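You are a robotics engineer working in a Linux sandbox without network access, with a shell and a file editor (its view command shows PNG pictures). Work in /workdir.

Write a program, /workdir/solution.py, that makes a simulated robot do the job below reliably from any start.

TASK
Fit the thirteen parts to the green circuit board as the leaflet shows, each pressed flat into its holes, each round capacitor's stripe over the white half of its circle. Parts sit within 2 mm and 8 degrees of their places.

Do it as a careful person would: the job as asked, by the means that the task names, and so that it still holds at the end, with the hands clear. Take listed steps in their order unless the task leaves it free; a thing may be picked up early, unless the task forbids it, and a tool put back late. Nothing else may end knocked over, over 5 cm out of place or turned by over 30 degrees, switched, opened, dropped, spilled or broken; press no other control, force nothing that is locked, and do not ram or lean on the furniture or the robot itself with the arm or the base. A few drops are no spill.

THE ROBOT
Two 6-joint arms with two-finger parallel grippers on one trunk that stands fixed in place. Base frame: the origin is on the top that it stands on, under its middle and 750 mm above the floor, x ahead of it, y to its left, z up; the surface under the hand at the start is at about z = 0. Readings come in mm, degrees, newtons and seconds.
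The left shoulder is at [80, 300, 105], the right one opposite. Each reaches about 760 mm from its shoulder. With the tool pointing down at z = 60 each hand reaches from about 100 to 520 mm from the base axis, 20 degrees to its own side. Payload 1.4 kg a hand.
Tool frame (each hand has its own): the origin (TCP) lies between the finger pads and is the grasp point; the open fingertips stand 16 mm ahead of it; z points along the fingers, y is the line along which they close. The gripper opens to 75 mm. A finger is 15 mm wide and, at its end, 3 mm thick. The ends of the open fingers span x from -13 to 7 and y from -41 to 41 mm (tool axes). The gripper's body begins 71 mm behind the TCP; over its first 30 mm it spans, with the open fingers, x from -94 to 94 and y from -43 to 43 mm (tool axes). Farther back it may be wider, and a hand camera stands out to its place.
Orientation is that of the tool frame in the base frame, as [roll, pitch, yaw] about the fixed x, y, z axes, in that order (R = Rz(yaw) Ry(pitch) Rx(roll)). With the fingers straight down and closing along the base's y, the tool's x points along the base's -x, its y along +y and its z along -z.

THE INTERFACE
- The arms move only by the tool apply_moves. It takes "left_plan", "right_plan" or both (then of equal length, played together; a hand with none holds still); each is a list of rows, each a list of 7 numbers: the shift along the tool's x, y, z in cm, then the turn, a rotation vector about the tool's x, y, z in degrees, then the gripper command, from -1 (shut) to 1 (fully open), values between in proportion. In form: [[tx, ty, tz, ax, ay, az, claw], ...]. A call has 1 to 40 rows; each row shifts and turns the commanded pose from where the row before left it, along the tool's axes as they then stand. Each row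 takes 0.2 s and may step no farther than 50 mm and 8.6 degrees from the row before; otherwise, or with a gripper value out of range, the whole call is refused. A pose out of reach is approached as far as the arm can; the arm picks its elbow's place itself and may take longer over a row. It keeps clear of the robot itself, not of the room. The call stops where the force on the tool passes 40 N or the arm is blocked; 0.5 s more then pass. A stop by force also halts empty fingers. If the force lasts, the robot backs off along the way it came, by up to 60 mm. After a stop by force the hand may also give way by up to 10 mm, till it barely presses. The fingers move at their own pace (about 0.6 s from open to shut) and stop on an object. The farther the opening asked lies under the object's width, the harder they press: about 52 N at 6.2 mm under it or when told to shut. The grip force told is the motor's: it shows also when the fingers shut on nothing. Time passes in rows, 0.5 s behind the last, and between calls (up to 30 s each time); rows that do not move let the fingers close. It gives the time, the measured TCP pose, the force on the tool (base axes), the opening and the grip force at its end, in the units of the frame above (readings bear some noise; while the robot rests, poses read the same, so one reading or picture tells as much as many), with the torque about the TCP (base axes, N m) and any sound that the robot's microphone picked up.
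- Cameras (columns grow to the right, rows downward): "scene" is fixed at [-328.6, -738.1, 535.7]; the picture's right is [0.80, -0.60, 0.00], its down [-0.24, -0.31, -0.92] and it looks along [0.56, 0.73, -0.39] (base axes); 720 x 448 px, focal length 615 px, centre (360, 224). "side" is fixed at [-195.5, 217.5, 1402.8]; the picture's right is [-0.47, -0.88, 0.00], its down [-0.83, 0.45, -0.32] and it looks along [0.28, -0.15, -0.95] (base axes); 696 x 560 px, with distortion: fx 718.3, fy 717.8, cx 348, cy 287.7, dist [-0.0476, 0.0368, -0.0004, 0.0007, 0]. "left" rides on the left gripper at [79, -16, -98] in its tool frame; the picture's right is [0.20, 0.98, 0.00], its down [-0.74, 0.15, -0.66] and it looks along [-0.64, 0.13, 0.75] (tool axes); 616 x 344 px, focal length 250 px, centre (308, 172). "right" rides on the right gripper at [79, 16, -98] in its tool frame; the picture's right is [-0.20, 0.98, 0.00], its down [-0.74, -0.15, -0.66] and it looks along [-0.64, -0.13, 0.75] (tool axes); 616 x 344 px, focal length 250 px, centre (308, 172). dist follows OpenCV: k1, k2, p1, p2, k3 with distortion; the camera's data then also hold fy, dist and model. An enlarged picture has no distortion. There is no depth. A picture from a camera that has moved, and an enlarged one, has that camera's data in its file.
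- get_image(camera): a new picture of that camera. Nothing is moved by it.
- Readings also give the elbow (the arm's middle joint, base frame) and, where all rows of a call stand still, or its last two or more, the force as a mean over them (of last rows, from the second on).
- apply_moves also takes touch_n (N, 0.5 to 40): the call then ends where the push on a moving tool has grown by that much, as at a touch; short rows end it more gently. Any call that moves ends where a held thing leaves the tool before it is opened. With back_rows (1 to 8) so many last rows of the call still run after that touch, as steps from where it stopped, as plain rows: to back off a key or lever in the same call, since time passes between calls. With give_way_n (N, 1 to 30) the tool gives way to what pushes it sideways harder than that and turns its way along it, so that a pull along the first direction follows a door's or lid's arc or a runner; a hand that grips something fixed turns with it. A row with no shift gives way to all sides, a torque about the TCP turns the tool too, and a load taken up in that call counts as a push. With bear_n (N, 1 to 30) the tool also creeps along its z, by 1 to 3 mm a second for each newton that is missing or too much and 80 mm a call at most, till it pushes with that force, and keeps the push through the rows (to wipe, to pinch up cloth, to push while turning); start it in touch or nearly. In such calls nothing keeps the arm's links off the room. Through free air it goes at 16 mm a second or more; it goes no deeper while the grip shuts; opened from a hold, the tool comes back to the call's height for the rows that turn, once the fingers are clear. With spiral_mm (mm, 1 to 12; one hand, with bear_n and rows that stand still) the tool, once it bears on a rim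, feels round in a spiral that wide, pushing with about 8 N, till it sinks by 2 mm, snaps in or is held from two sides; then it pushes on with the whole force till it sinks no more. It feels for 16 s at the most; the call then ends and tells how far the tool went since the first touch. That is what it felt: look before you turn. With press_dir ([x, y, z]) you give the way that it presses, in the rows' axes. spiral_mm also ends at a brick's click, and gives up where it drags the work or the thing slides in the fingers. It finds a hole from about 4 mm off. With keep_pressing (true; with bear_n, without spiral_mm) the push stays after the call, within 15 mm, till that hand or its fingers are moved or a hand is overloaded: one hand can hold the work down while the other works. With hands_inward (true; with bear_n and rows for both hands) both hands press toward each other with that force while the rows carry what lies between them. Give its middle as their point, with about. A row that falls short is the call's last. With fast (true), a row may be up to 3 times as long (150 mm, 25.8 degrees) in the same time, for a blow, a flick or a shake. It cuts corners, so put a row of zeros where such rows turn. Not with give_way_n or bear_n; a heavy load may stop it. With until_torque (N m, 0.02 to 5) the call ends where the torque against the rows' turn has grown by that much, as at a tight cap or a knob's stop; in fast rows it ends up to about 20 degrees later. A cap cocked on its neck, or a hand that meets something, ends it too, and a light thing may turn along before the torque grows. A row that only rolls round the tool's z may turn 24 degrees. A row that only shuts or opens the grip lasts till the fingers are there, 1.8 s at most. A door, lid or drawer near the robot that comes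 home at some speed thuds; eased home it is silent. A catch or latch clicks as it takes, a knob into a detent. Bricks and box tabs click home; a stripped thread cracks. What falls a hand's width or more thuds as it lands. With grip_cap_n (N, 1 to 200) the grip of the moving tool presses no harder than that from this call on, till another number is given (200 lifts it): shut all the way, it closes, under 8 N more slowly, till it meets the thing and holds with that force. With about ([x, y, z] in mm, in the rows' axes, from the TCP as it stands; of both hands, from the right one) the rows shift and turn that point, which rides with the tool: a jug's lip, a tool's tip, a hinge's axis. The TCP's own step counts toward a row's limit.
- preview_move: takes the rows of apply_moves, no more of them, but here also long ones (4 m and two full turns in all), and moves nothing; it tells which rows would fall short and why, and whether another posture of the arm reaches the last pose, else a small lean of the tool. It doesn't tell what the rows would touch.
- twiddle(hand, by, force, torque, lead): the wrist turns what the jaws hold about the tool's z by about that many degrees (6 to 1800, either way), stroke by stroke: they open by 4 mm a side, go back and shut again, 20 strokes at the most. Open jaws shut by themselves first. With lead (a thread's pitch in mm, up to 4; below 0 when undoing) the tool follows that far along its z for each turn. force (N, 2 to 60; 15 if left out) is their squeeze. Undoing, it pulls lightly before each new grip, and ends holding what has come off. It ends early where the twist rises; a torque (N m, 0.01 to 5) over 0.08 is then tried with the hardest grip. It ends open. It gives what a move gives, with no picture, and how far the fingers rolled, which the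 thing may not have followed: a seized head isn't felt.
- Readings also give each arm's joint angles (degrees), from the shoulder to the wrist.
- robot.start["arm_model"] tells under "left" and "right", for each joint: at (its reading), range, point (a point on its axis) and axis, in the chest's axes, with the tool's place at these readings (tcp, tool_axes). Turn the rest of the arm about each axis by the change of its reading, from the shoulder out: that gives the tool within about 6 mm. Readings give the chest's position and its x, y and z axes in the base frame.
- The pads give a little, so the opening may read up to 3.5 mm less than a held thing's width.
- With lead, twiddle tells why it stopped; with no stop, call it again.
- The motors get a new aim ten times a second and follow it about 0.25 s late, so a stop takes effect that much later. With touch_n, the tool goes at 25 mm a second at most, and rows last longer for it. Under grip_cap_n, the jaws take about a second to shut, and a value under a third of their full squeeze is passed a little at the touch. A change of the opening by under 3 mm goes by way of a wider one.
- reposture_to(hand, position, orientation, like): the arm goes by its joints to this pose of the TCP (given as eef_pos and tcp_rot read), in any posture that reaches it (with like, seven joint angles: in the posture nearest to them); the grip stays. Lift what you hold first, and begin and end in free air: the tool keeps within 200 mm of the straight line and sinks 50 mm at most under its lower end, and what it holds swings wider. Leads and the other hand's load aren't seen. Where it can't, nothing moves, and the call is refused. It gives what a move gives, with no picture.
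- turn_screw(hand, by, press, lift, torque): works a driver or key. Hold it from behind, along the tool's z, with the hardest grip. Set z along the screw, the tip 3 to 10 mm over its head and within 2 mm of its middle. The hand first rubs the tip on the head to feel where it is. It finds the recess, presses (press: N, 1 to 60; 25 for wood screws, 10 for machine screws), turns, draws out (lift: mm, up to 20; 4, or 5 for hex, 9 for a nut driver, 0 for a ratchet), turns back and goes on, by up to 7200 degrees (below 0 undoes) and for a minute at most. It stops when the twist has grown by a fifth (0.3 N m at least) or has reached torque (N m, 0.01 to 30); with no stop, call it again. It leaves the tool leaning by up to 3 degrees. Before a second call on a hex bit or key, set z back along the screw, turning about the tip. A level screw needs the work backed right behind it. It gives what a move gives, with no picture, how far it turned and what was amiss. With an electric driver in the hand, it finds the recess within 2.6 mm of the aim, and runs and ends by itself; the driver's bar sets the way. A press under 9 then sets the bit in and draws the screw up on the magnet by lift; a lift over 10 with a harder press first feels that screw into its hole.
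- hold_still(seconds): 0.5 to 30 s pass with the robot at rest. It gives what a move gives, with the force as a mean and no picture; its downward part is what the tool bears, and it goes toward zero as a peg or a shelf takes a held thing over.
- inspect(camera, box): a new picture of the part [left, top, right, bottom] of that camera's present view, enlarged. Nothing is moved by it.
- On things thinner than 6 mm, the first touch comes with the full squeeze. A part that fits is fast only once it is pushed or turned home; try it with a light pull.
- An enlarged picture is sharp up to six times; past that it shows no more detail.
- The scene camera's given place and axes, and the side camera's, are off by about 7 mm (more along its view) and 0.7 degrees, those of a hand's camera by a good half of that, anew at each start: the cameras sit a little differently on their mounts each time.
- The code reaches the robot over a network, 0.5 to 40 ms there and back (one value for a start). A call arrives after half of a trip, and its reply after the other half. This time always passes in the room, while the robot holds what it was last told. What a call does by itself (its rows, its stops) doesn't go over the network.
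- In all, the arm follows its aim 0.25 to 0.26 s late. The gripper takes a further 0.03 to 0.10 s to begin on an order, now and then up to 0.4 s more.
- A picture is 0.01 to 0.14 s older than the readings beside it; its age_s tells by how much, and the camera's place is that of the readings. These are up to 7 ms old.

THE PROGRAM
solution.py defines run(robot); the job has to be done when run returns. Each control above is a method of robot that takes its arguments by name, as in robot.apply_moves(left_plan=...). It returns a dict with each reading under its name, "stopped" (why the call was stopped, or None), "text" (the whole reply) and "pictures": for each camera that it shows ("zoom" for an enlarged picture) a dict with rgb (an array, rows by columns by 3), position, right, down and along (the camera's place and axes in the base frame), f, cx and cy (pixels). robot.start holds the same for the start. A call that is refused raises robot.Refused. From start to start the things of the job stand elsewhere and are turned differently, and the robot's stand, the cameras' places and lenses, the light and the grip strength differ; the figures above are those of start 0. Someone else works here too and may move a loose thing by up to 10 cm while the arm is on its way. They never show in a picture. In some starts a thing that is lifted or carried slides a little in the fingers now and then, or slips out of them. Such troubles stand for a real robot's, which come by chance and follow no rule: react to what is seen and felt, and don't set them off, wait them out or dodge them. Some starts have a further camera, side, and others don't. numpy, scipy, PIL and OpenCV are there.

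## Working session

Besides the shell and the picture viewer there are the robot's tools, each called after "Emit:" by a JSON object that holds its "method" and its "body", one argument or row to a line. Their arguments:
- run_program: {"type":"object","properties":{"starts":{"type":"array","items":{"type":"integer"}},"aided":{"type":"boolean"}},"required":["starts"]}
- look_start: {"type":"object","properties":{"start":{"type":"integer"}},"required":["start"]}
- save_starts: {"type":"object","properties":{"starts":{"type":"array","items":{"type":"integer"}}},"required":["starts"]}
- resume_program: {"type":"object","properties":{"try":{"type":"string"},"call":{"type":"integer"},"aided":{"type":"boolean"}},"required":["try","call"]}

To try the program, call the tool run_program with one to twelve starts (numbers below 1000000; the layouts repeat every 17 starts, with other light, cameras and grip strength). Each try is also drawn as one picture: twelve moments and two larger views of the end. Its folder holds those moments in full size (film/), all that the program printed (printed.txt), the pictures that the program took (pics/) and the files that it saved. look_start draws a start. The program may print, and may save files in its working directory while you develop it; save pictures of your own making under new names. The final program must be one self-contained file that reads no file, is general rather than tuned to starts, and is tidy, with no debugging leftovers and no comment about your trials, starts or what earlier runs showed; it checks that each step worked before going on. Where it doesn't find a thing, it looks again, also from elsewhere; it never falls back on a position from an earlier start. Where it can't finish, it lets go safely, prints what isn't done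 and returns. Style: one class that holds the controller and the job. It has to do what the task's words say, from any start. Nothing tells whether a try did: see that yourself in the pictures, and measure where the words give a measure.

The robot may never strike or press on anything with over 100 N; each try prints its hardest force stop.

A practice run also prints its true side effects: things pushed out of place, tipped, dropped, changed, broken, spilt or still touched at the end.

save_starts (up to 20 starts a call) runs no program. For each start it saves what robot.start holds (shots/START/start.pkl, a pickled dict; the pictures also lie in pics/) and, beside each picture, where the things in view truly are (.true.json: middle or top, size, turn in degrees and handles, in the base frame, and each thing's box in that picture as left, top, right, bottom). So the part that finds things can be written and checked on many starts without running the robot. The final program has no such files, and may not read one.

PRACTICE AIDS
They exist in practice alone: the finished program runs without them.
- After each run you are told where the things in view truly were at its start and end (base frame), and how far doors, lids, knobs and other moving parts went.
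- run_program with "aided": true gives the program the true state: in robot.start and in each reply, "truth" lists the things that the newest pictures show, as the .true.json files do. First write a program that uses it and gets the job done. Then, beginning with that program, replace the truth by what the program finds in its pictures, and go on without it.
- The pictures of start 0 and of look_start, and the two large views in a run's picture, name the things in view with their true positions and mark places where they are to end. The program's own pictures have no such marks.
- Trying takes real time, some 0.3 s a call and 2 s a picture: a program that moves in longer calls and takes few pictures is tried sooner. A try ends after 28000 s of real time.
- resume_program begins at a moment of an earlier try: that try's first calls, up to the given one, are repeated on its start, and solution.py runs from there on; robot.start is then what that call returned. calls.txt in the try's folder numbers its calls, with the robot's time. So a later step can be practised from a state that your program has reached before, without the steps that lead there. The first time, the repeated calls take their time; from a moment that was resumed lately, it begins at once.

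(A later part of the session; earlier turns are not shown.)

```bash
cd /workdir && cat src/f_board.py src/g_space.py src/h_errors.py src/i_grasps.py
```

```text
# ---------------------------------------------------------------- the board

# The leaflet's steps in their order: a kind of part and its place, in the frame of the board's top face.
STEPS = (("terminal", 100, 26), ("inlet", -98, -24), ("varistor", -64, 22), ("film capacitor", -94, 22),
         ("coil", 90, -6), ("choke", -62, -24), ("small capacitor", 61, -6), ("small capacitor", 61, -34),
         ("small capacitor", 90, -34), ("transformer", 23, 0), ("large capacitor", -22, -24),
         ("silver heat sink", -24, 27), ("black heat sink", 62, 31))
BOARD_HALF, BOARD_HEIGHT = (108.0, 48.0), 22.0
CIRCLES = {"coil": 7.2, "small capacitor": 7.0, "large capacitor": 13.1}


def rectangle(half_x, half_y):
    return np.array([(-half_x, -half_y), (half_x, -half_y), (half_x, half_y), (-half_x, half_y)], float)


def arc(radius, start=0.0, end=360.0):
    a = np.radians(np.linspace(start, end, round(radius ** 0.6 * (end - start) / 40) + 1))
    return radius * np.c_[np.cos(a), np.sin(a)]


def board_lines():
    """The white lines on the board, as pairs of end points."""
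    strokes = []
    for name, u, v in STEPS:
        size, places = KINDS[name][:2]
        if name == "coil":
            own = [arc(CIRCLES[name])]
        elif name in CIRCLES:
            own, places = [arc(CIRCLES[name], -84, 84)], places[1:]
        else:
            own = [rectangle(size[0] / 2 + 0.5, size[1] / 2 + (1.5 if "sink" in name else 0.5))[[0, 1, 2, 3, 0]]]
        strokes += [stroke + (u, v) for stroke in own + [arc(1.4) + place for place in places]]
    ends = np.concatenate([np.stack([stroke[:-1], stroke[1:]], 1) for stroke in strokes])
    return np.pad(ends, ((0, 0), (0, 0), (0, 1)))


def board_model():
    lines = board_lines()
    return Record(edges=np.concatenate([mark(*ends, UP) for ends in lines]), middle=np.zeros(3), lines=lines, line_width=0.8, swell=1e-3,
                  body=bundle([faces_of(corners(*BOARD_HALF, (-1.6, -0.1)))]))


def flatten(view, frame, half, grain, image=None):
    """A view's picture as it lies on the plane z = 0 of a frame: columns along x, rows along y."""
    back = inv(view.camera) @ frame
    lens = np.array([[view.f, 0, view.centre[0]], [0, view.f, view.centre[1]], [0, 0, 1]])
    grid = np.array([[grain, 0, grain / 2 - half[0]], [0, grain, grain / 2 - half[1]], [0, 0, 1]])
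    plane = back[:3, [0, 1, 3]] @ grid
    size = round(2 * half[0] / grain), round(2 * half[1] / grain)
    flat = cv2.warpPerspective(view.rgb if image is None else image, lens @ plane, size, flags=cv2.INTER_LINEAR | cv2.WARP_INVERSE_MAP)
    flat[plane[2, 0] * np.arange(size[0]) + plane[2, 1] * np.arange(size[1])[:, None] + plane[2, 2] < 20] = 0
    return flat


def green_of(rgb):
    red, green, blue = np.moveaxis(rgb.astype(np.float32) + 4, -1, 0)
    return (green > 1.25 * red) & (green > 1.05 * blue)


def board_candidates(view):
    """Rough poses of the large green patches in a view."""
    frame, half, grain = shift(300, 100, BOARD_HEIGHT), (300, 700), 3.0
    green = cv2.morphologyEx(green_of(flatten(view, frame, half, grain)).astype(np.uint8), cv2.MORPH_CLOSE, np.ones((5, 5)))
    poses = []
    for outline in cv2.findContours(green, cv2.RETR_EXTERNAL, cv2.CHAIN_APPROX_SIMPLE)[0]:
        if 5000 < cv2.contourArea(outline) * grain ** 2 < 45000:
            centre, sides, angle = cv2.minAreaRect(outline)
            place = frame @ shift(*((np.array(centre) + 0.5) * grain - half), 0)
            poses += [place @ turn(0, 0, angle + 90 * (sides[1] > sides[0]) + flip) for flip in (0, 180)]
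    return poses


def match_print(model, view, guess, reach):
    """The pose near a guess at which the board's print best covers the white lines on green in a view."""
    grain, half = 1.5, np.array([114, 54])
    drawing = np.zeros(8 * half[::-1], np.uint8)
    cv2.polylines(drawing, np.round((model.lines[..., :2] + half) * 4).astype(np.int32), False, 255, 2)
    drawing = cv2.resize(drawing, None, fx=1 / 6, fy=1 / 6, interpolation=cv2.INTER_AREA)

    def lines(image):
        return cv2.GaussianBlur(np.minimum(cv2.morphologyEx(image, cv2.MORPH_TOPHAT, np.ones((5, 5))), 50).astype(np.float32), (0, 0), 1.1)

    pattern = lines(drawing)
    pattern -= cv2.GaussianBlur(pattern, (0, 0), 4)
    smooth = cv2.GaussianBlur(view.rgb, (0, 0), max(0.3, 0.4 * grain * view.f / distance(view.camera, guess)))
    toward = unit(view.camera[:3, 3] - guess[:3, 3]) * distance(view.camera, guess)
    best = (-np.inf, guess)
    for scale in (-0.05, 0.0, 0.05):
        for angle in np.arange(-3, 4) * 2.5:
            frame = shift(scale * toward) @ guess @ turn(0, 0, angle)
            flat = flatten(view, frame, half + reach, grain, smooth)
            near_green = cv2.blur(green_of(flat).astype(np.float32), (7, 7)) > 0.2
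            _, score, _, at = cv2.minMaxLoc(cv2.matchTemplate(lines(flat[..., 0]) * near_green, pattern, cv2.TM_CCORR))
            best = max(best, (score, frame @ shift(*(np.array(at) * grain - reach), 0)), key=lambda pair: pair[0])
    return best[1]


FAR = ((7.0, 3.5, 2.0), (4.5, 2.2, 1.2))


def locate_board(model, view, guess, reach):
    """The board's pose as a view shows it, from a guess that may be off by reach mm."""
    rough = match_print(model, view, guess, reach)
    loose = np.diag(1 / np.array([15.0, 15, 15, 4, 4, 4]) ** 2)
    blur = max(0.15, 0.35 * distance(view.camera, guess) / view.f)
    return refine(model, rough, [view], FAR + WIDE + ((1.5, 2 * blur, blur),) * 2, (rough, loose))


# ---------------------------------------------------------------- room for the arms

def block(frame, x, y, z, is_round=False):
    """An obstacle: a box, or a cylinder along z, over spans in a frame."""
    points = corners(x, y, z)
    return Record(pose=frame @ shift(points.mean(0)), half=np.ptp(points, axis=0) / 2, round=is_round)


def gaps(balls, blocks, horizon=40.0):
    """The least distance of each set of balls (..., n, 4) from the blocks, up to a horizon."""
    flat = balls.reshape(-1, 4).astype(np.float32)
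    least = np.full(len(flat), horizon, np.float32)
    for b in blocks:
        centre, reach = b.pose[:3, 3].astype(np.float32), (np.abs(b.pose[:3, :3]) @ b.half + horizon).astype(np.float32)
        k = np.flatnonzero(np.abs(flat[:, 2] - centre[2]) - flat[:, 3] < reach[2])
        for axis in (1, 0):
            k = k[np.abs(flat[k, axis] - centre[axis]) - flat[k, 3] < reach[axis]]
        local = np.abs((flat[k, :3] - centre) @ b.pose[:3, :3].astype(np.float32))
        if b.round:
            local[:, 0], local[:, 1] = np.hypot(local[:, 0], local[:, 1]), -1e3
        out = local - b.half
        outside = np.linalg.norm(np.maximum(out, 0), axis=1) + np.minimum(out.max(1), 0)
        least[k] = np.minimum(least[k], outside - flat[k, 3])
    return least.reshape(balls.shape[:-1]).min(-1)


def place_balls(T, balls):
    centres = carry(T, balls[:, :3])
    return np.concatenate([centres, np.broadcast_to(balls[:, 3:], centres.shape[:-1] + (1,))], -1)


def ball_gaps(one, two):
    """The least distance between two sets of balls."""
    a, b = one.astype(np.float32), two.astype(np.float32)
    apart = a[..., :3] @ np.swapaxes(-2 * b[..., :3], -1, -2)
    apart += (a[..., :3] ** 2).sum(-1)[..., :, None]
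    apart += (b[..., :3] ** 2).sum(-1)[..., None, :]
    np.sqrt(np.abs(apart, out=apart), out=apart)
    apart -= b[..., None, :, 3]
    return (apart.min(-1) - a[..., 3]).min(-1)


@lru_cache(maxsize=None)
def finger_skin(width):
    """Points all over the fingers, densest at their tips, as balls without size."""
    rows = []
    for z in (16, 13, 10, 6.5, 3, -1, -6, -12, -18, -24, -31, -38, -45, -52):
        low, high, inner, outer = (np.interp(-z, -FINGER[:, 0], FINGER[:, k]) for k in range(1, 5))
        for x in np.linspace(low, high, int((high - low) / (4 + 0.2 * (16 - z))) + 2):
            rows += [(x, side * (width / 2 + y), z, 0.0) for side in (-1, 1) for y in (inner, outer)]
    return np.array(rows)


def finger_balls(width):
    """A few balls that cover the fingers."""
    cover = ((0, 1, 11, 8), (-7, 2, 0, 14), (-6, 5, -18, 15), (-26, 5, -20, 14), (-8, 10, -44, 19), (-38, 10, -44, 21), (-74, 12, -58, 21))
    return np.array([(x, side * (width / 2 + y), z, r) for side in (-1, 1) for x, y, z, r in cover])


@lru_cache(maxsize=None)
def hand_balls(hand):
    """Balls that cover the gripper's body, its camera and the wrist, in the tool frame."""
    camera = camera_mount(hand)[:3, 3] + (6, 0, -5)
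    balls = [(x, y, -80, 20) for x in (-76, -44, -11) for y in (-26, 0, 26)]
    balls += [(-44, 0, z, r) for z, r in ((-105, 36), (-135, 36), (-166, 44))] + [(*camera, 22)]
    return np.array(balls + [(*(camera + t * ((-44, 0, -135) - camera)), 15) for t in (0.22, 0.42, 0.62)], float)


UPPER_BALLS = ((0.35, 46), (0.6, 44), (0.8, 48))
FORE_BALLS = ((0, 0, 58), (32, 34, 58), (72, 58, 56), (125, 60, 46), (170, 60, 44), (210, 60, 42), (245, 60, 46))
WRIST_BALLS = ((-38, 22, 46), (0, 62, 42))
LINKS = len(UPPER_BALLS + FORE_BALLS + WRIST_BALLS)


def arm_balls(hand, foot, q, tool_balls):
    """Balls that cover an arm, first its links and then its hand, at joint angles."""
    T, points, axes = chain(hand, q)
    shoulder, elbow, pitch, wrist = (points[..., k, :] for k in (1, 2, 3, 4))
    fore = axis_rot(2, -SIDE[hand] * q[..., 0]) @ axis_rot(1, q[..., 1] + q[..., 2] - 90)
    links = [(shoulder + t * (elbow - shoulder), r) for t, r in UPPER_BALLS]
    links += [(elbow + along * fore[..., 0] + up * fore[..., 2], r) for along, up, r in FORE_BALLS]
    links += [(wrist + along * unit(wrist - pitch) + up * SIDE[hand] * axes[..., 4, :], r) for along, up, r in WRIST_BALLS]
    centres = carry(foot, np.stack([centre for centre, _ in links], -2))
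    radii = np.broadcast_to([[r] for _, r in links], centres.shape[:-1] + (1,))
    return np.concatenate([np.concatenate([centres, radii], -1), place_balls(foot @ T, tool_balls)], -2)


def stand_blocks():
    """The bench, the trunk and the arms' feet."""
    blocks = [block(np.eye(4), 2000, 2000, (-200, 0)), block(np.eye(4), 54, 54, (0, 55), True),
              block(shift(7, 0, 80) @ turn(0, -26, 0), 35, 35, (-40, 700), True)]
    for hand in HANDS:
        foot = shift(BASE_X, SIDE[hand] * BASE_Y, 0)
        blocks += [block(foot, 44, 104, (0, 5)), block(foot, 48, 48, (0, 140), True)]
    return blocks


def guard_blocks():
    """Roughly the room round the trunk and the arms' feet that the robot keeps its hands out of."""
    blocks = [block(shift(-13, 0, 0), 68, 68, (0, 72), True)]
    for hand in HANDS:
        foot = shift(BASE_X, SIDE[hand] * BASE_Y, 0)
        blocks += [block(foot, 40, 119, (0, 57)), block(foot, 76, 76, (0, 130), True)]
    return blocks


def joint_path(hand, corners_q, pace=1.0):
    """Joint angles along straight joint moves, in steps that fit a row."""
    path = []
    for a, b in zip(corners_q, corners_q[1:]):
        T = forward(hand, np.linspace(a, b, 13))
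        strides = np.maximum(distance(T[:-1], T[1:]) / 42, angle_between(T[:-1], T[1:]) / 7.5)
        path.append(np.linspace(a, b, int(12 * strides.max() / pace) + 2)[1:])
    return np.concatenate(path)


# ---------------------------------------------------------------- how the arms differ from their readings

# An arm's errors, as usual values and spreads. For each joint: its offset, its bend under the arm's weight, its bend
# under the motor's pull, its play toward that pull and its play toward the weight. Then the camera's mount and the arm's foot.
USUAL_ERRORS = np.r_[np.zeros(6), 0, 0.05, 0.05, 0.33, 0.39, 0.25, 0.16, 0.08, 0.04, 0.09, 0.13, 0.14,
                     0.08, np.zeros(5), 0, 0.22, 0.05, 0.13, 0.12, 0.07, np.zeros(6), 0, 0, -1.0, 0, -0.9, 0]
ERROR_SPREAD = np.r_[0.3, 0.4, 0.5, 2.0, 1.2, 2.4, 0.01, 0.02, 0.07, 0.1, 0.2, 0.35, 0.08, 0.04, 0.02, 0.04, 0.08, 0.07,
                     0.04, 0.04, 0.03, 0.02, 0.05, 0.04, 0.01, 0.12, 0.06, 0.05, 0.05, 0.12,
                     3.0, 3.0, 4.0, 0.3, 0.3, 0.2, 9.0, 1.5, 1.5, 0.1, 0.45, 0.01]


def error_causes(hand, q, trail):
    """What each of a joint's five errors grows with; trail is the reading less the command."""
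    torque = gravity_torque(hand, q)
    trail = np.clip(trail + np.zeros_like(torque), -4, 4)
    return np.stack([np.ones_like(torque), torque, trail, np.clip(trail / 0.15, -1, 1), np.tanh(torque / 0.1)], -2)


def arm_model(hand, errors):
    """An arm as its errors make it."""
    base = shift(BASE_X, SIDE[hand] * BASE_Y, 0)
    return Record(errors=errors, joints=errors[:30].reshape(5, 6), mount=camera_mount(hand) @ twist(errors[30:36]),
                  foot=base @ twist(errors[36:]) @ inv(base))


def friction_lag(hand, q):
    """How far each moving joint usually trails its command."""
    return np.array([0.3, 0.2, 0.2, 0.9, 0.9, 0.9]) + np.array([0, 0.15, 0.18, 0, 0, 0]) * np.abs(gravity_torque(hand, q))


def sighting(view, fit):
    """What one view of the board tells about the camera's pose."""
    back = np.kron(np.eye(2), view.camera[:3, :3].T)
    spread = 2 * back @ fit.spread @ back.T + np.diag([0.35] * 3 + [0.1] * 3) ** 2
    return Record(hand=view.hand, q=view.q, causes=error_causes(view.hand, view.q, view.trail), seen=inv(view.camera) @ fit.pose,
                  weights=np.linalg.inv(np.linalg.cholesky(spread)))


def fit_errors(sightings, board, errors):
    """The level board's pose and both arms' errors that best explain the sightings."""
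    count = len(USUAL_ERRORS)
    spread = np.r_[100, 100, 0.5, 20, ERROR_SPREAD, ERROR_SPREAD]
    usual = np.r_[board[:2, 3], BOARD_HEIGHT, np.degrees(np.arctan2(board[1, 0], board[0, 0])), USUAL_ERRORS, USUAL_ERRORS]
    x = np.r_[usual[:4], errors["left"], errors["right"]]

    def misfit(hand, own, values):
        arm = arm_model(hand, values[4:])
        camera = arm.foot @ forward(hand, own.q + (own.causes * arm.joints).sum(1)) @ arm.mount
        seen = inv(camera) @ shift(values[:3]) @ turn(0, 0, values[3])
        return np.einsum("nij,nj->ni", own.weights, np.c_[seen[:, :3, 3] - own.seen[:, :3, 3], rotvec(seen @ inv(own.seen))]).ravel()

    for tolerance in (30.0, 8.0, 3.0, 3.0):
        information, pull = np.diag(spread ** -2.0), (usual - x) / spread ** 2
        for k, hand in enumerate(HANDS):
            seen_by = [s for s in sightings if s.hand == hand]
            if seen_by:
                own = Record(**{name: np.array([getattr(s, name) for s in seen_by]) for name in ("q", "causes", "seen", "weights")})
                columns = np.r_[0:4, 4 + k * count:4 + (k + 1) * count]
                left = misfit(hand, own, x[columns])
                J = np.array([misfit(hand, own, x[columns] + step) - left for step in 0.01 * np.eye(len(columns))]) / 0.01
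                trust = 1 / (1 + (left / tolerance) ** 2)
                information[np.ix_(columns, columns)] += (J * trust) @ J.T
                pull[columns] -= J @ (trust * left)
        x += np.linalg.solve(information, pull)
    return shift(x[:3]) @ turn(0, 0, x[3]), dict(zip(HANDS, x[4:].reshape(2, -1)))


# ---------------------------------------------------------------- grasps, as tool poses in a part's frame

TIP = FINGER[0, 0]
TIP_MIDDLE = FINGER[0, 1:3].mean()


def grasp_width(kind, G):
    return np.full(G.shape[:-2], kind.size[0]) if kind.round else kind.size[np.argmax(np.abs(G[..., :3, 1]), -1)]


def grasps(kind, P, lean):
    """The grasps of a part at the pose P in which the tool leans by so many degrees at most."""
    up = P[2, :3]
    azimuths = np.degrees(np.arctan2(up[1], up[0])) + np.arange(0, 360, 15) if kind.round else np.arange(0, 360, 90)
    R = (axis_rot(2, azimuths - 90)[:, None] @ TOOL_DOWN @ axis_rot(1, np.arange(-180, 180, 10))).reshape(-1, 3, 3)
    R = R[(R[:, :, 2] @ up < -np.cos(np.radians(lean))) & (np.abs(R[:, :, 1] @ up) < (0.3 if kind.round else 0.55))]
    k, side, depth = (a.ravel() for a in np.meshgrid(np.arange(len(R)), np.arange(-14, 15, 2.0), (7, 8.5, 10, 11.5, 13, 16, 20)))
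    near = ((kind.body - kind.centre) @ R)[..., 2].min(1)
    G = pose(R[k], kind.centre + np.einsum("nij,nj->ni", R[k], np.c_[side - TIP_MIDDLE, 0 * side, near[k] + depth - TIP]))
    return G[(np.abs(G[:, 2, 2]) < 0.7) | (np.abs(side) <= 4 + depth * np.abs(G[:, 2, 0]))]


def pad_cover(kind, G):
    """The area (mm2) by which a finger's pad lies on the part, and how far that area's middle is off the part's axis."""
    steps = (np.arange(12) + 0.5) / 12
    across = unit(np.cross(G[:, :3, 1], UP))
    breadth = np.full(len(G), 5.0) if kind.round else np.abs(across) @ kind.size
    a, z = (m.ravel() for m in np.meshgrid(steps - 0.5, steps * kind.size[2]))
    spots = (across * breadth[:, None])[:, None] * a[:, None] + UP * z[:, None]
    x, _, z = np.moveaxis((spots - G[:, None, :3, 3]) @ G[:, :3, :3], -1, 0)
    inside = np.minimum.reduce([TIP - z, z + 8, FINGER[0, 2] - x, (x - np.interp(-z, -FINGER[:, 0], FINGER[:, 1])) * 0.7])
    under = ramp(inside, -0.5, 2.0)
    return under.mean(1) * breadth * kind.size[2] * (2 if kind.round else 1), under @ a * breadth / np.maximum(under.sum(1), 1e-6)


def shortfall(value, least, good):
    """A cost that is 0 from a good value on, 1 at the least value and endless below it."""
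    return np.where(value < least, np.inf, ramp(value, good, least) ** 2)


def hold_cost(kind, G):
    """How poorly grasps hold a part."""
    area, off = np.concatenate([pad_cover(kind, some) for some in batches(G, 500)], axis=1)
    return 3 * shortfall(area, 16, 12 * kind.size.prod() ** (1 / 3) - 90) + (off / (1.5 if kind.round else 7)) ** 2


def squared(kind, grip):
    """A part's pose in the tool frame once the pads have centred it and laid themselves flat on it."""
    R = grip[:3, :3]
    normal = unit(R[:, :2] @ R[1, :2]) if kind.round else R[:, np.argmax(np.abs(R[1]))]
    centre = carry(grip, [kind.centre])[0]
    R = rot(np.degrees(np.arcsin(np.cross(normal * np.sign(normal[1]), (0, 1, 0))))) @ R
    return pose(R, centre * (1, 0, 1) - R @ kind.centre)


def part_block(kind, T):
    half = kind.size / 2
    return block(T, half[0], half[1], (0, kind.size[2]), kind.round)


def skin_gaps(T, widths, blocks):
    """How far the fingers, at each pose and opening, stay from the blocks."""
    least, widths = np.empty(len(T)), np.round(widths + np.zeros(len(T)))
    for width in np.unique(widths):
        least[widths == width] = np.concatenate([gaps(place_balls(some, finger_skin(width)), blocks, 12.0) for some in batches(T[widths == width], 500)])
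    return least


def hand_gaps(one, one_width, two, two_width, D):
    """The gap between two grippers' fingers and that between their bodies, with the second at poses D in the first's frame."""
    least = []
    for width, other, T in ((one_width, two_width, D), (two_width, one_width, inv(D))):
        pack, skin = finger_screen(round(float(width))), finger_skin(round(float(other)))
        points = carry(T, skin[skin[:, 2] > -25, :3]).reshape(-1, 3).T.astype(np.float32)
        heights = [(planes[:, :3] @ points + planes[:, 3:]).max(0) for planes in np.split(pack.planes, pack.first[1:])]
        least.append(np.min(heights, axis=0).reshape(len(D), -1).min(1))
    rear = [finger_balls(width)[finger_balls(width)[:, 2] < -30] for width in (one_width, two_width)]
    bodies = ball_gaps(np.r_[hand_balls(one), rear[0]], place_balls(D, np.r_[hand_balls(two), rear[1]]))
    return np.minimum(*least), bodies


def varied(G, cost, count):
    """The cheapest grasps that differ from each other by more than a small shift along the fingers."""
    order, chosen = np.argsort(cost)[:np.isfinite(cost).sum()], []
    while len(order) and len(chosen) < count:
        chosen.append(order[0])
        apart = carry(inv(G[order[0]]), G[order, :3, 3]) / (1.0, 1.0, 4.0)
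        order = order[(np.linalg.norm(apart, axis=1) > 1.5) | (angle_between(G[order], G[order[0]]) > 12)]
    return np.array(chosen, int)


def unrolled(kind, P, former):
    """The turn about its own axis that takes a round part's frame from P back to its former roll."""
    return turn(0, 0, rotvec(inv(P) @ former)[2] * kind.round)


def seating(kind, seat, P, eye):
    """What one view tells about a held part that is pushed against its seat; only its distance from the eye is unsure."""
    E = inv(seat) @ P
    ray = unit(E[:3, 3] - carry(inv(seat), [eye])[0])
    off = carry(E, kind.tips) - kind.tips
    depths = np.linspace(-4, 4, 81)
    moved = off + depths[:, None, None] * ray
    stray, height = np.linalg.norm(moved[..., :2].mean(1), axis=-1), moved[..., 2].mean(1)
    tilt = np.degrees(np.arccos(min(E[2, 2], 1.0)))
    return Record(home=((stray < 0.5) & (np.abs(height) < 0.6)).any() and tilt < 5, entered=((stray < 0.7) & (height < 4.0)).any(),
                  deep=((stray < 0.7) & (height < 2.0)).any(),
                  to_surface=seat[:3, :3] @ ray * np.clip((PIN_LENGTH - off[:, 2].min()) / ray[2], -3, 3),
                  off=off.mean(0), ray=ray, turn=rotvec(E))
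```

```bash
cd /workdir && cat src/j_bench.py src/m_control.py
```

```text
# ---------------------------------------------------------------- a map of the bench

CELL = 3.0


def fixture_blocks(board):
    """The two foam plates beside the board, its holder, and the four tabs that fix that to the bench."""
    base = board @ shift(0, 0, -board[2, 3])
    plates = [block(base @ shift(u, 0, 0), 83, 94, (0, 14)) for u in (-245, 245)]
    tabs = [block(base @ shift(u, v, 0), 13, 7, (0, 2.5)) for u, v in rectangle(109, 70)]
    return plates + [block(base, 123.5, 63.5, (0, board[2, 3]))] + tabs


def bench_cells(board):
    """The middles of the map's cells: rows along x, columns along y."""
    x, y = np.meshgrid(np.arange(-45, 560, CELL), board[1, 3] + np.arange(-600, 600, CELL), indexing="ij")
    return np.dstack([x, y, 0 * x])


def covered(b, points, margin=0.0):
    """Which points lie over or under a block that stands upright."""
    return (np.abs((points - b.pose[:3, 3]) @ b.pose[:3, :2]) < b.half[:2] + margin).all(-1)


def block_screen(b):
    points = lathe([(b.half[0], -b.half[2]), (b.half[0], b.half[2])], sides=10) if b.round else corners(*b.half)
    return b.pose, bundle([faces_of(points)])


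def sight_weights(view, cells, screens):
    """The pixels at which a view shows the cells, and how much it counts for each."""
    pixels, depth = project(view, cells)
    eye = view.camera[:3, 3]
    rays, arms = cells - eye, view.arms[:, :3] - eye
    weight = ramp(-unit(rays)[..., 2], 0.35, 0.85) * ramp(np.linalg.norm(rays, axis=-1), 800, 350)
    shown = in_picture(view, pixels, 3) & (depth > 40) & (weight > 0)
    along = unit(rays[shown]) @ arms.T
    shown[shown] = ((along < 0) | ((arms ** 2).sum(1) - along ** 2 > view.arms[:, 3] ** 2)).all(1)
    for grow, some in ((3.0, view.screens), (0.5, screens)):
        for frame, pack in some:
            back = inv(frame)
            shown[shown] = ~hidden(pack, carry(back, cells[shown]), carry(back, [eye])[0], grow)
    return pixels, weight * shown


def chart_bench(views, cells, fixtures):
    """For each cell: how surely something lies on the bench or the plate there, how pale that is, and whether it was seen."""
    on_plate = covered(fixtures[0], cells) | covered(fixtures[1], cells)
    points = cells + UP * (3 + 14 * on_plate[..., None])
    screens = [block_screen(b) for b in fixtures]
    odd, pale, total = np.zeros((3, *on_plate.shape))
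    for view in views:
        pixels, weight = sight_weights(view, points, screens)
        slopes = np.sqrt(sum((cv2.Sobel(tones(view), cv2.CV_32F, *d, scale=0.125) ** 2).sum(-1) for d in ((1, 0), (0, 1))))
        rough, shade = sample(cv2.blur(slopes, (3, 3)), pixels), sample(tones(view), pixels)
        light, tint = shade[..., 0], shade[..., 1:] / shade[..., :1]
        for floor in (on_plate, ~on_plate):
            usual = floor & (weight > 0) & (cells[..., 0] < 380) & (rough < 0.02)
            if usual.sum() > 150:
                change, level = tint - np.median(tint[usual], axis=0), light / np.median(light[usual])
                cream = ramp(level, 1.05, 1.15) * ramp(change[..., 1], 0.015, 0.035) * ramp(change[..., 1], 0.14, 0.1)
                signs = ramp(np.linalg.norm(change, axis=-1), 0.04, 0.08), ramp(rough / light, 0.02, 0.04), ramp(level, 0.72, 0.6)
                odd += weight * floor * np.maximum.reduce([*signs, cream])
                pale += weight * floor * cream
                total += weight * floor
    odd = cv2.GaussianBlur((odd + 0.02) / (total + 0.02), (0, 0), 0.7)
    seen = total > 0.03
    core = (cv2.blur(ramp(odd, 0.4, 0.7) * (seen | (cells[..., 0] > 385)), (21, 21)) > 0.96).astype(np.uint8)
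    large, fringe = (cv2.dilate(core, np.ones((size, size))) > 0 for size in (21, 25))
    return Record(cells=cells, odd=odd, pale=pale / (total + 0.02), large=large, small=(odd > 0.6) & seen & ~fringe)


def wall_block(x, y, leaning):
    """What stands on the bench from x on: a card that leans back, or low things."""
    return block(shift(x, 0, 0) @ turn(0, 18 * leaning, 0), (0, 300), y, (0, 300 if leaning else 85))


def back_blocks(chart):
    """Blocks over the large things at the back of the bench."""
    x, y = chart.cells[:, 0, 0], chart.cells[0, :, 1]
    taken = (chart.large | (x > 540)[:, None]) & (x > 360)[:, None]
    front = np.argmax(taken, axis=0)
    behind = np.minimum(front + np.arange(2, 10)[:, None], len(x) - 1)
    leaning = cv2.blur(np.take_along_axis(chart.pale, behind, 0), (15, 1)).mean(0) > 0.25
    leaning = cv2.morphologyEx(leaning[None].astype(np.uint8), cv2.MORPH_CLOSE, np.ones((1, 41)))[0] > 0
    blocks, first = [], 0
    for k in range(1, len(y) + 1):
        if k == len(y) or leaning[k] != leaning[first] or np.ptp(front[first:k + 1]) > 2 + (k - first < 10) * 12:
            ends = y[first] - (CELL if first else 1000), y[k - 1] + (CELL if k < len(y) else 1000)
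            blocks.append(wall_block(x[front[first:k].min()] + CELL, ends, leaning[first]))
            first = k
    return blocks


def blob_depths(chart):
    """How deep each cell lies inside a small thing."""
    return CELL * (cv2.distanceTransform(chart.small.astype(np.uint8), cv2.DIST_L2, 5) - 0.5)


def blob_blocks(chart):
    """Blocks over the small things on a chart."""
    blocks = []
    for outline in cv2.findContours((blob_depths(chart) > 8).astype(np.uint8), cv2.RETR_EXTERNAL, cv2.CHAIN_APPROX_SIMPLE)[0]:
        middle, sides, angle = cv2.minAreaRect(outline[:, 0, ::-1])
        frame = shift(chart.cells[0, 0] + CELL * np.r_[middle, 0]) @ turn(0, 0, angle)
        blocks.append(block(frame, *(CELL * np.array(sides) / 2 + 7), (0, 30)))
    return blocks


def footprint(kind, P, cells, margin):
    """Which cells lie under a part, or within a margin of that."""
    outline = (carry(P, np.r_[kind.body, kind.tips])[:, :2] - cells[0, 0, :2]) / CELL
    mask = np.zeros(cells.shape[:2], np.uint8)
    cv2.fillConvexPoly(mask, cv2.convexHull(np.round(outline[:, ::-1]).astype(np.int32)), 1)
    return cv2.dilate(mask, np.ones((3, 3)), iterations=round(margin / CELL)) > 0


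# ---------------------------------------------------------------- the controller and the job

REST = np.array([-55.0, -3.0, 96.0, 74.0, 90.0, 0.0])
SHOULDER = np.array([0.0, 1, 0, 0, 0, 0])
PUSHES = (5.0, 14.0, 23.0)
DETOUR = 14.0
CRUISE = 52.0


class Trouble(Exception):
    """A step did not go as meant."""


class NoWay(Trouble):
    """An arm found no free way, and is where it was."""


class Missing(Trouble):
    """A part does not lie as it was thought to."""


class BoardFitter:
    """The controller of both arms, and the job."""

    def __init__(self, robot):
        self.robot = robot
        self.reply = robot.start
        self.rng = np.random.default_rng(0)
        self.aim = {hand: self.reading(hand) for hand in HANDS}
        self.width = {hand: OPEN for hand in HANDS}
        self.arm = {hand: arm_model(hand, USUAL_ERRORS) for hand in HANDS}
        self.white = {hand: np.ones(3) for hand in HANDS}
        self.held = {hand: None for hand in HANDS}
        self.kinds = {name: build_kind(name) for name in KINDS}
        self.print_model = board_model()
        self.board = None
        self.sightings = []
        self.parts = []
        self.stances = {}
        self.snaps = 0
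        self.goals, self.failures = [], []
        self.fixed, self.guard = stand_blocks(), guard_blocks()
        self.fixtures, self.oddments = [], []
        self.walls = self.unexplored = [wall_block(380, 2000, True), wall_block(385, 2000, False)]

    # ------------------------------------------------------------ readings

    def reading(self, hand):
        R = Rotation.from_euler("xyz", self.reply[hand + "_tcp_rot"], degrees=True).as_matrix()
        return pose(R, self.reply[hand + "_eef_pos"])

    def opening(self, hand):
        return float(self.reply[hand + "_gripper_width"])

    def joints(self, hand):
        return inverse(hand, self.reading(hand))[0]

    def aimed_joints(self, hand):
        return inverse(hand, self.aim[hand])[0]

    def joint_errors(self, hand, q, trail=0.0):
        return (error_causes(hand, q, trail) * self.arm[hand].joints).sum(-2)

    def true_joints(self, hand):
        q = self.joints(hand)
        return q + self.joint_errors(hand, q, q - self.aimed_joints(hand))

    def motor_joints(self, hand, q, trail=0.0):
        """The readings at which the joints truly stand at q."""
        return q - self.joint_errors(hand, q - self.arm[hand].joints[0], trail)

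    def tool_at(self, hand, q):
        return self.arm[hand].foot @ forward(hand, q)

    def tool(self, hand):
        """The tool's true pose."""
        return self.tool_at(hand, self.true_joints(hand))

    def solve(self, hand, T):
        """True joint angles for tool poses, and the room that their readings have within the joints' ranges."""
        q, room = inverse(hand, inv(self.arm[hand].foot) @ T)
        motor = q - self.arm[hand].joints[0]
        return q, np.minimum(room + 3, np.minimum(motor - JOINT_LOW, JOINT_HIGH - motor).min(-1))

    # ------------------------------------------------------------ pictures

    def look(self, hand, target=None, span=None):
        """A view from a hand's camera; with a target, enlarged to show so many mm around it from top to bottom."""
        if target is None:
            picture = self.robot.get_image(camera=hand)["pictures"][hand]
        else:
            whole = self.lens(hand, self.tool(hand))
            pixel, depth = project(whole, np.asarray(target, float))
            size = np.array(whole.rgb.shape[1::-1])
            half = size / 2 * np.clip(span * whole.f / depth / size[1], 1 / 6, 1)
            middle = np.clip(pixel + 0.5, half, size - half)
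            picture = self.robot.inspect(camera=hand, box=np.r_[middle - half, middle + half].round(2).tolist())["pictures"]["zoom"]
        axes = rot(rotvec(np.stack([picture[name] for name in ("right", "down", "along")], 1)))
        q = inverse(hand, pose(axes @ camera_mount(hand)[:3, :3].T, self.reply[hand + "_eef_pos"]))[0]
        view = Record(rgb=picture["rgb"], f=picture["f"], centre=np.array([picture["cx"], picture["cy"]]) - 0.5, tones=None,
                      hand=hand, q=q, trail=q - self.aimed_joints(hand), white=self.white[hand], doubt=1e-3)
        view.tool = self.tool_at(hand, q + self.joint_errors(hand, q, view.trail))
        view.camera = view.tool @ self.arm[hand].mount
        view.screens = [(view.tool, finger_screen(round(self.opening(hand))))]
        if distance(self.tool(OTHER[hand]), view.camera) < 350:
            view.screens.append((self.tool(OTHER[hand]), finger_screen(round(self.opening(OTHER[hand])))))
        return view

    def lens(self, hand, T):
        """The frame of a hand camera's whole picture at a tool pose."""
        picture = self.robot.start["pictures"][hand]
        return Record(rgb=picture["rgb"], f=picture["f"], centre=np.array([picture["cx"], picture["cy"]]) - 0.5,
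                      camera=T @ self.arm[hand].mount)

    def shown(self, hand, T, points, border=12):
        """Which points a hand's camera shows, clear of its own fingers, from each of many tool poses."""
        view = self.lens(hand, np.eye(4))
        local = carry(inv(T), points)
        pixels, depth = project(view, local)
        shown = in_picture(view, pixels, border) & (depth > 50)
        shown[shown] = ~hidden(finger_screen(round(self.width[hand])), local[shown], view.camera[:3, 3], 3.0)
        return shown

    def viewpoints(self, hand, points, near, far, steep, count=3000, margin=18.0):
        """Free postures from which a hand's camera shows most of some points, and the camera's places there."""
        target = np.mean(points, axis=0)
        rise = self.rng.uniform(np.sin(np.radians(steep[0])), np.sin(np.radians(steep[1])), count)
        around = axis_rot(2, self.rng.uniform(0, 360, count))
        out = around[:, :, 0] * np.sqrt(1 - rise ** 2)[:, None] + UP * rise[:, None]
        facing = np.stack([around[:, :, 1], np.cross(-out, around[:, :, 1]), -out], -1) @ axis_rot(2, self.rng.uniform(0, 360, count))
        askance = rot(self.rng.uniform(-1, 1, (count, 3)) * (20, 25, 0))
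        eyes = target + out * self.rng.uniform(near, far, (count, 1))
        T = pose(facing @ askance, eyes) @ inv(self.arm[hand].mount)
        q, room = self.solve(hand, T)
        k = np.flatnonzero(room > 6)
        k = k[self.shown(hand, T[k], points).mean(1) > 0.8]
        k = k[self.height(hand, q[k]) > CRUISE + 5]
        k = k[self.clearance(hand, q[k]) > margin]
        return q[k], eyes[k]

    # ------------------------------------------------------------ room

    def tool_balls(self, hand):
        balls = [finger_balls(self.width[hand]), hand_balls(hand)]
        part = self.held[hand]
        if part:
            balls.append(place_balls(part.grip, part.kind.balls))
        return np.concatenate(balls)

    def body(self, hand, q=None):
        return arm_balls(hand, self.arm[hand].foot, self.true_joints(hand) if q is None else q, self.tool_balls(hand))

    def blocks(self, without=None):
        return self.fixed + self.fixtures + self.walls + self.oddments + [p.block for p in self.parts if p.block and p is not without]

    @staticmethod
    def room_around(balls, blocks, other):
        """How far an arm's balls stay from blocks, from the arm itself and from other balls."""
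        itself = ball_gaps(balls[..., :3, :], balls[..., LINKS:, :]) + 10
        other = other + (np.arange(other.shape[-2]) < LINKS)[:, None] * (0, 0, 0, 20)
        return np.minimum(np.minimum(gaps(balls[..., 3:, :], blocks), itself), ball_gaps(balls, other))

    def clearance(self, hand, q):
        return self.room_around(self.body(hand, q), self.blocks() + self.guard, self.body(OTHER[hand]))

    def height(self, hand, q):
        """How high the lowest point of a hand and its load is."""
        balls = place_balls(self.tool_at(hand, q), self.tool_balls(hand))
        return (balls[..., 2] - balls[..., 3]).min(-1)

    def route(self, hand, start, goal, margin=14.0):
        """Corners of a free path between true joint angles, or None."""
        tests = [(measure, np.minimum(measure(hand, np.array([start, goal])) - 1.5, least), least)
                 for measure, least in ((self.height, CRUISE), (self.clearance, margin))]

        def free(way):
            path = np.r_[[start], joint_path(hand, [start, *way], 0.4)]
            T = forward(hand, path)
            near = np.stack([distance(T, T[k]) + 2 * angle_between(T, T[k]) for k in (0, -1)], 1)
            return all((measure(hand, path) >= np.minimum((ends + 0.12 * near).min(1), least)).all() for measure, ends, least in tests)

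        if free([goal]):
            return [goal]
        ends = forward(hand, np.array([start, goal]))
        for spread in (0.3, 0.6, 1.0, 1.6):
            lifts = self.rng.normal(size=(50, 1, 3)) * 40 + self.rng.normal(size=(50, 2, 3)) * 20 + (-20, 0, 70)
            pairs, room = inverse(hand, pose(None, spread * lifts) @ ends @ shift(0, 0, -30 * spread))
            pairs = pairs[room.min(1) > -60].clip(JOINT_LOW + 6, JOINT_HIGH - 6)
            middles = (start + goal) / 2 + spread * (self.rng.normal(size=(50, 1, 6)) * (12, 15, 15, 25, 20, 25) + (0, -12, 0, -10, 0, 0))
            middles = middles.clip(JOINT_LOW + 6, JOINT_HIGH - 6)
            ways = [*pairs, *middles, *(np.array([a, m[0], b]) for (a, b), m in zip(pairs, middles))]
            for way in sorted(ways, key=lambda way: np.abs(np.diff([start, *way, goal], axis=0)).max(1).sum()):
                if self.clearance(hand, way).min() > tests[1][1].min() and free([*way, goal]):
                    return [*way, goal]
        return None

    # ------------------------------------------------------------ moves

    def rows(self, hand, aims):
        """The plan that takes a hand's commanded pose through some poses, with its wanted opening or its grip."""
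        claw = -1.0 if self.held[hand] else float(np.clip(2 * self.width[hand] / OPEN - 1, -1, 1))
        poses = np.concatenate([[self.aim[hand]], aims])
        steps = untwist(inv(poses[:-1]) @ poses[1:]) / [10, 10, 10, 1, 1, 1]
        return {hand + "_plan": [row + [claw] for row in steps.tolist()]}

    def permitted(self, hand, commands):
        """How many of some closely spaced joint commands the robot's own guard lets pass."""
        picks = np.unique(np.linspace(0, len(commands) - 1, 40).round().astype(int))
        text = self.robot.preview_move(**self.rows(hand, forward(hand, commands[picks])))["text"]
        short = re.search(r"fall short: rows? (\d+)", text)
        return picks[int(short[1]) - 1] if short else len(commands)

    def follow(self, hand, commands):
        """Lead the joints' commands through these values."""
        aims = forward(hand, joint_path(hand, [self.aimed_joints(hand), *commands]))
        for some in np.split(aims, range(40, len(aims), 40)):
            self.reply = self.robot.apply_moves(**self.rows(hand, some))
            self.aim[hand] = some[-1]
            self.snaps += "snap" in str(self.reply.get("heard"))
            if self.reply["stopped"] or "out of reach" in self.reply["text"]:
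                reason = "was stopped" if self.reply["stopped"] else "fell short"
                self.resume(hand)
                self.check_hold(hand)
                raise Trouble(f"the {hand} arm {reason}")

    def resume(self, hand):
        """A move that ends early leaves the commanded pose unknown: set it anew, to where the tool is."""
        self.aim[hand] = self.reading(hand)
        with suppress(self.robot.Refused):
            self.reply = self.robot.reposture_to(hand=hand, position=list(self.reply[hand + "_eef_pos"]),
                                                 orientation=list(self.reply[hand + "_tcp_rot"]),
                                                 like=list(self.reply[hand + "_joint angles"]))

    def set_fingers(self, hand, width):
        self.width[hand] = min(width, OPEN)
        self.follow(hand, [self.aimed_joints(hand)] * 2)

    def travel(self, hand, goal, onward=()):
        """Go through free air to true joint angles, provided that the arm may go on from there to some tool poses."""
        start = self.true_joints(hand)
        for margin in (14.0, 26.0, 40.0):
            way = self.route(hand, start, goal, margin)
            if way is None:
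                break
            way = np.array([start, *way])
            leads = np.clip(np.diff(way, axis=0), -1, 1) * friction_lag(hand, way[1:])
            path = joint_path(hand, [self.aimed_joints(hand), *(self.motor_joints(hand, way[1:], -leads) + leads)])
            further = [self.motor_joints(hand, self.solve(hand, T)[0]) for T in onward]
            whole = np.r_[path, joint_path(hand, [path[-1], path[-1], *further])]
            passed = self.permitted(hand, whole)
            if passed == len(whole):
                return self.run_along(hand, np.r_[[self.aimed_joints(hand)], path])
            if passed >= len(path) - 1:
                break
        raise NoWay(f"no free way for the {hand} arm")

    def run_along(self, hand, path):
        """Follow a path of joint commands and ease in at its end; if something is in the way, go back."""
        try:
            self.follow(hand, np.r_[path[1:-1], path[-2] + (path[-1] - path[-2]) * np.array([[0.7], [0.93], [1.0]])])
        except Missing:
            raise
        except Trouble as trouble:
            reached = np.argmin(np.abs(path - self.joints(hand)).max(1))
            self.follow(hand, path[:max(reached, 1)][::-1])
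            self.resume(hand)
            raise NoWay(trouble) from None

    def approach(self, hand, hover, T):
        """Travel to a hover from which the tool is to go on to T. Should the step fail, such poses are avoided."""
        self.goals.append((hand, T))
        self.travel(hand, self.solve(hand, hover)[0], [T])

    def tour(self, hand, postures):
        """Go to each of some postures that has a free way, the nearest first, and yield there."""
        todo = list(postures)
        if todo:
            self.rest(OTHER[hand])
        while todo:
            try:
                self.travel(hand, todo.pop(np.argmin(np.abs(todo - self.true_joints(hand)).max(1))))
            except NoWay:
                continue
            yield

    def is_out(self, hand):
        return np.abs(self.true_joints(hand) - REST).max() > 6

    def rest(self, hand):
        if self.is_out(hand):
            self.travel(hand, REST)

    def straight(self, hand, T, stride):
        """Commands that take the tool straight to a true pose, each joint's leading by its friction."""
        start = self.tool(hand)
        count = int(max(distance(start, T), 2 * angle_between(start, T)) / stride) + 2
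        q, room = self.solve(hand, blend(start, T, np.sin(np.pi / 2 * np.linspace(0, 1, count + 1)[1:] ** 1.2)))
        if room.min() < -2:
            raise Trouble(f"the {hand} arm can't reach that far")
        lead = np.clip((q[-1] - self.true_joints(hand)) / 0.3, -1, 1) * friction_lag(hand, q[-1])
        return self.motor_joints(hand, np.r_[q, q[-1:]], -lead) + lead

    def glide(self, hand, T, stride=10.0, bias=0.0):
        self.follow(hand, self.straight(hand, T, stride) + bias)

    def hover_for(self, hand, T, back):
        """A pose, back from T by a vector and a little askew, from which every joint has some way to go to T."""
        hovers = shift(back) @ T @ twist(self.rng.uniform(-1, 1, (200, 6)) * (1.0, 1.0, 1.0, 3.0, 3.0, 3.0))
        q, room = self.solve(hand, hovers)
        way = np.abs(q - self.solve(hand, T)[0]) / (0.7, 1.5, 1.5, 1.5, 1.5, 1.5)
        return hovers[np.argmax(np.minimum(way, 1.2).min(1) + 0.1 * np.minimum(way, 1).sum(1) + np.minimum(room - 3, 0))]

    def joint_miss(self, hand, T):
        return np.clip(self.solve(hand, T)[0] - self.true_joints(hand), -1.2, 1.2)

    def dock(self, hand, hover, T, tolerance, bias=0.0):
        """Come from a hover to a pose, anew until the fingertips lie within a tolerance along the tool's axes."""
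        for attempt in range(5):
            if attempt:
                bias = np.clip(bias + 0.7 * self.joint_miss(hand, T), -1.5, 1.5)
                self.glide(hand, hover)
            self.glide(hand, T, 6.0, bias)
            miss = carry(inv(T) @ self.tool(hand), [[0, 0, TIP]])[0] - (0, 0, TIP)
            if (np.abs(miss) < np.multiply(tolerance, 1 + 0.3 * attempt)).all():
                return
            if np.linalg.norm(miss) > 7 - attempt:
                break
        self.glide(hand, hover)
        raise Trouble(f"the {hand} fingers did not get to their place")
```

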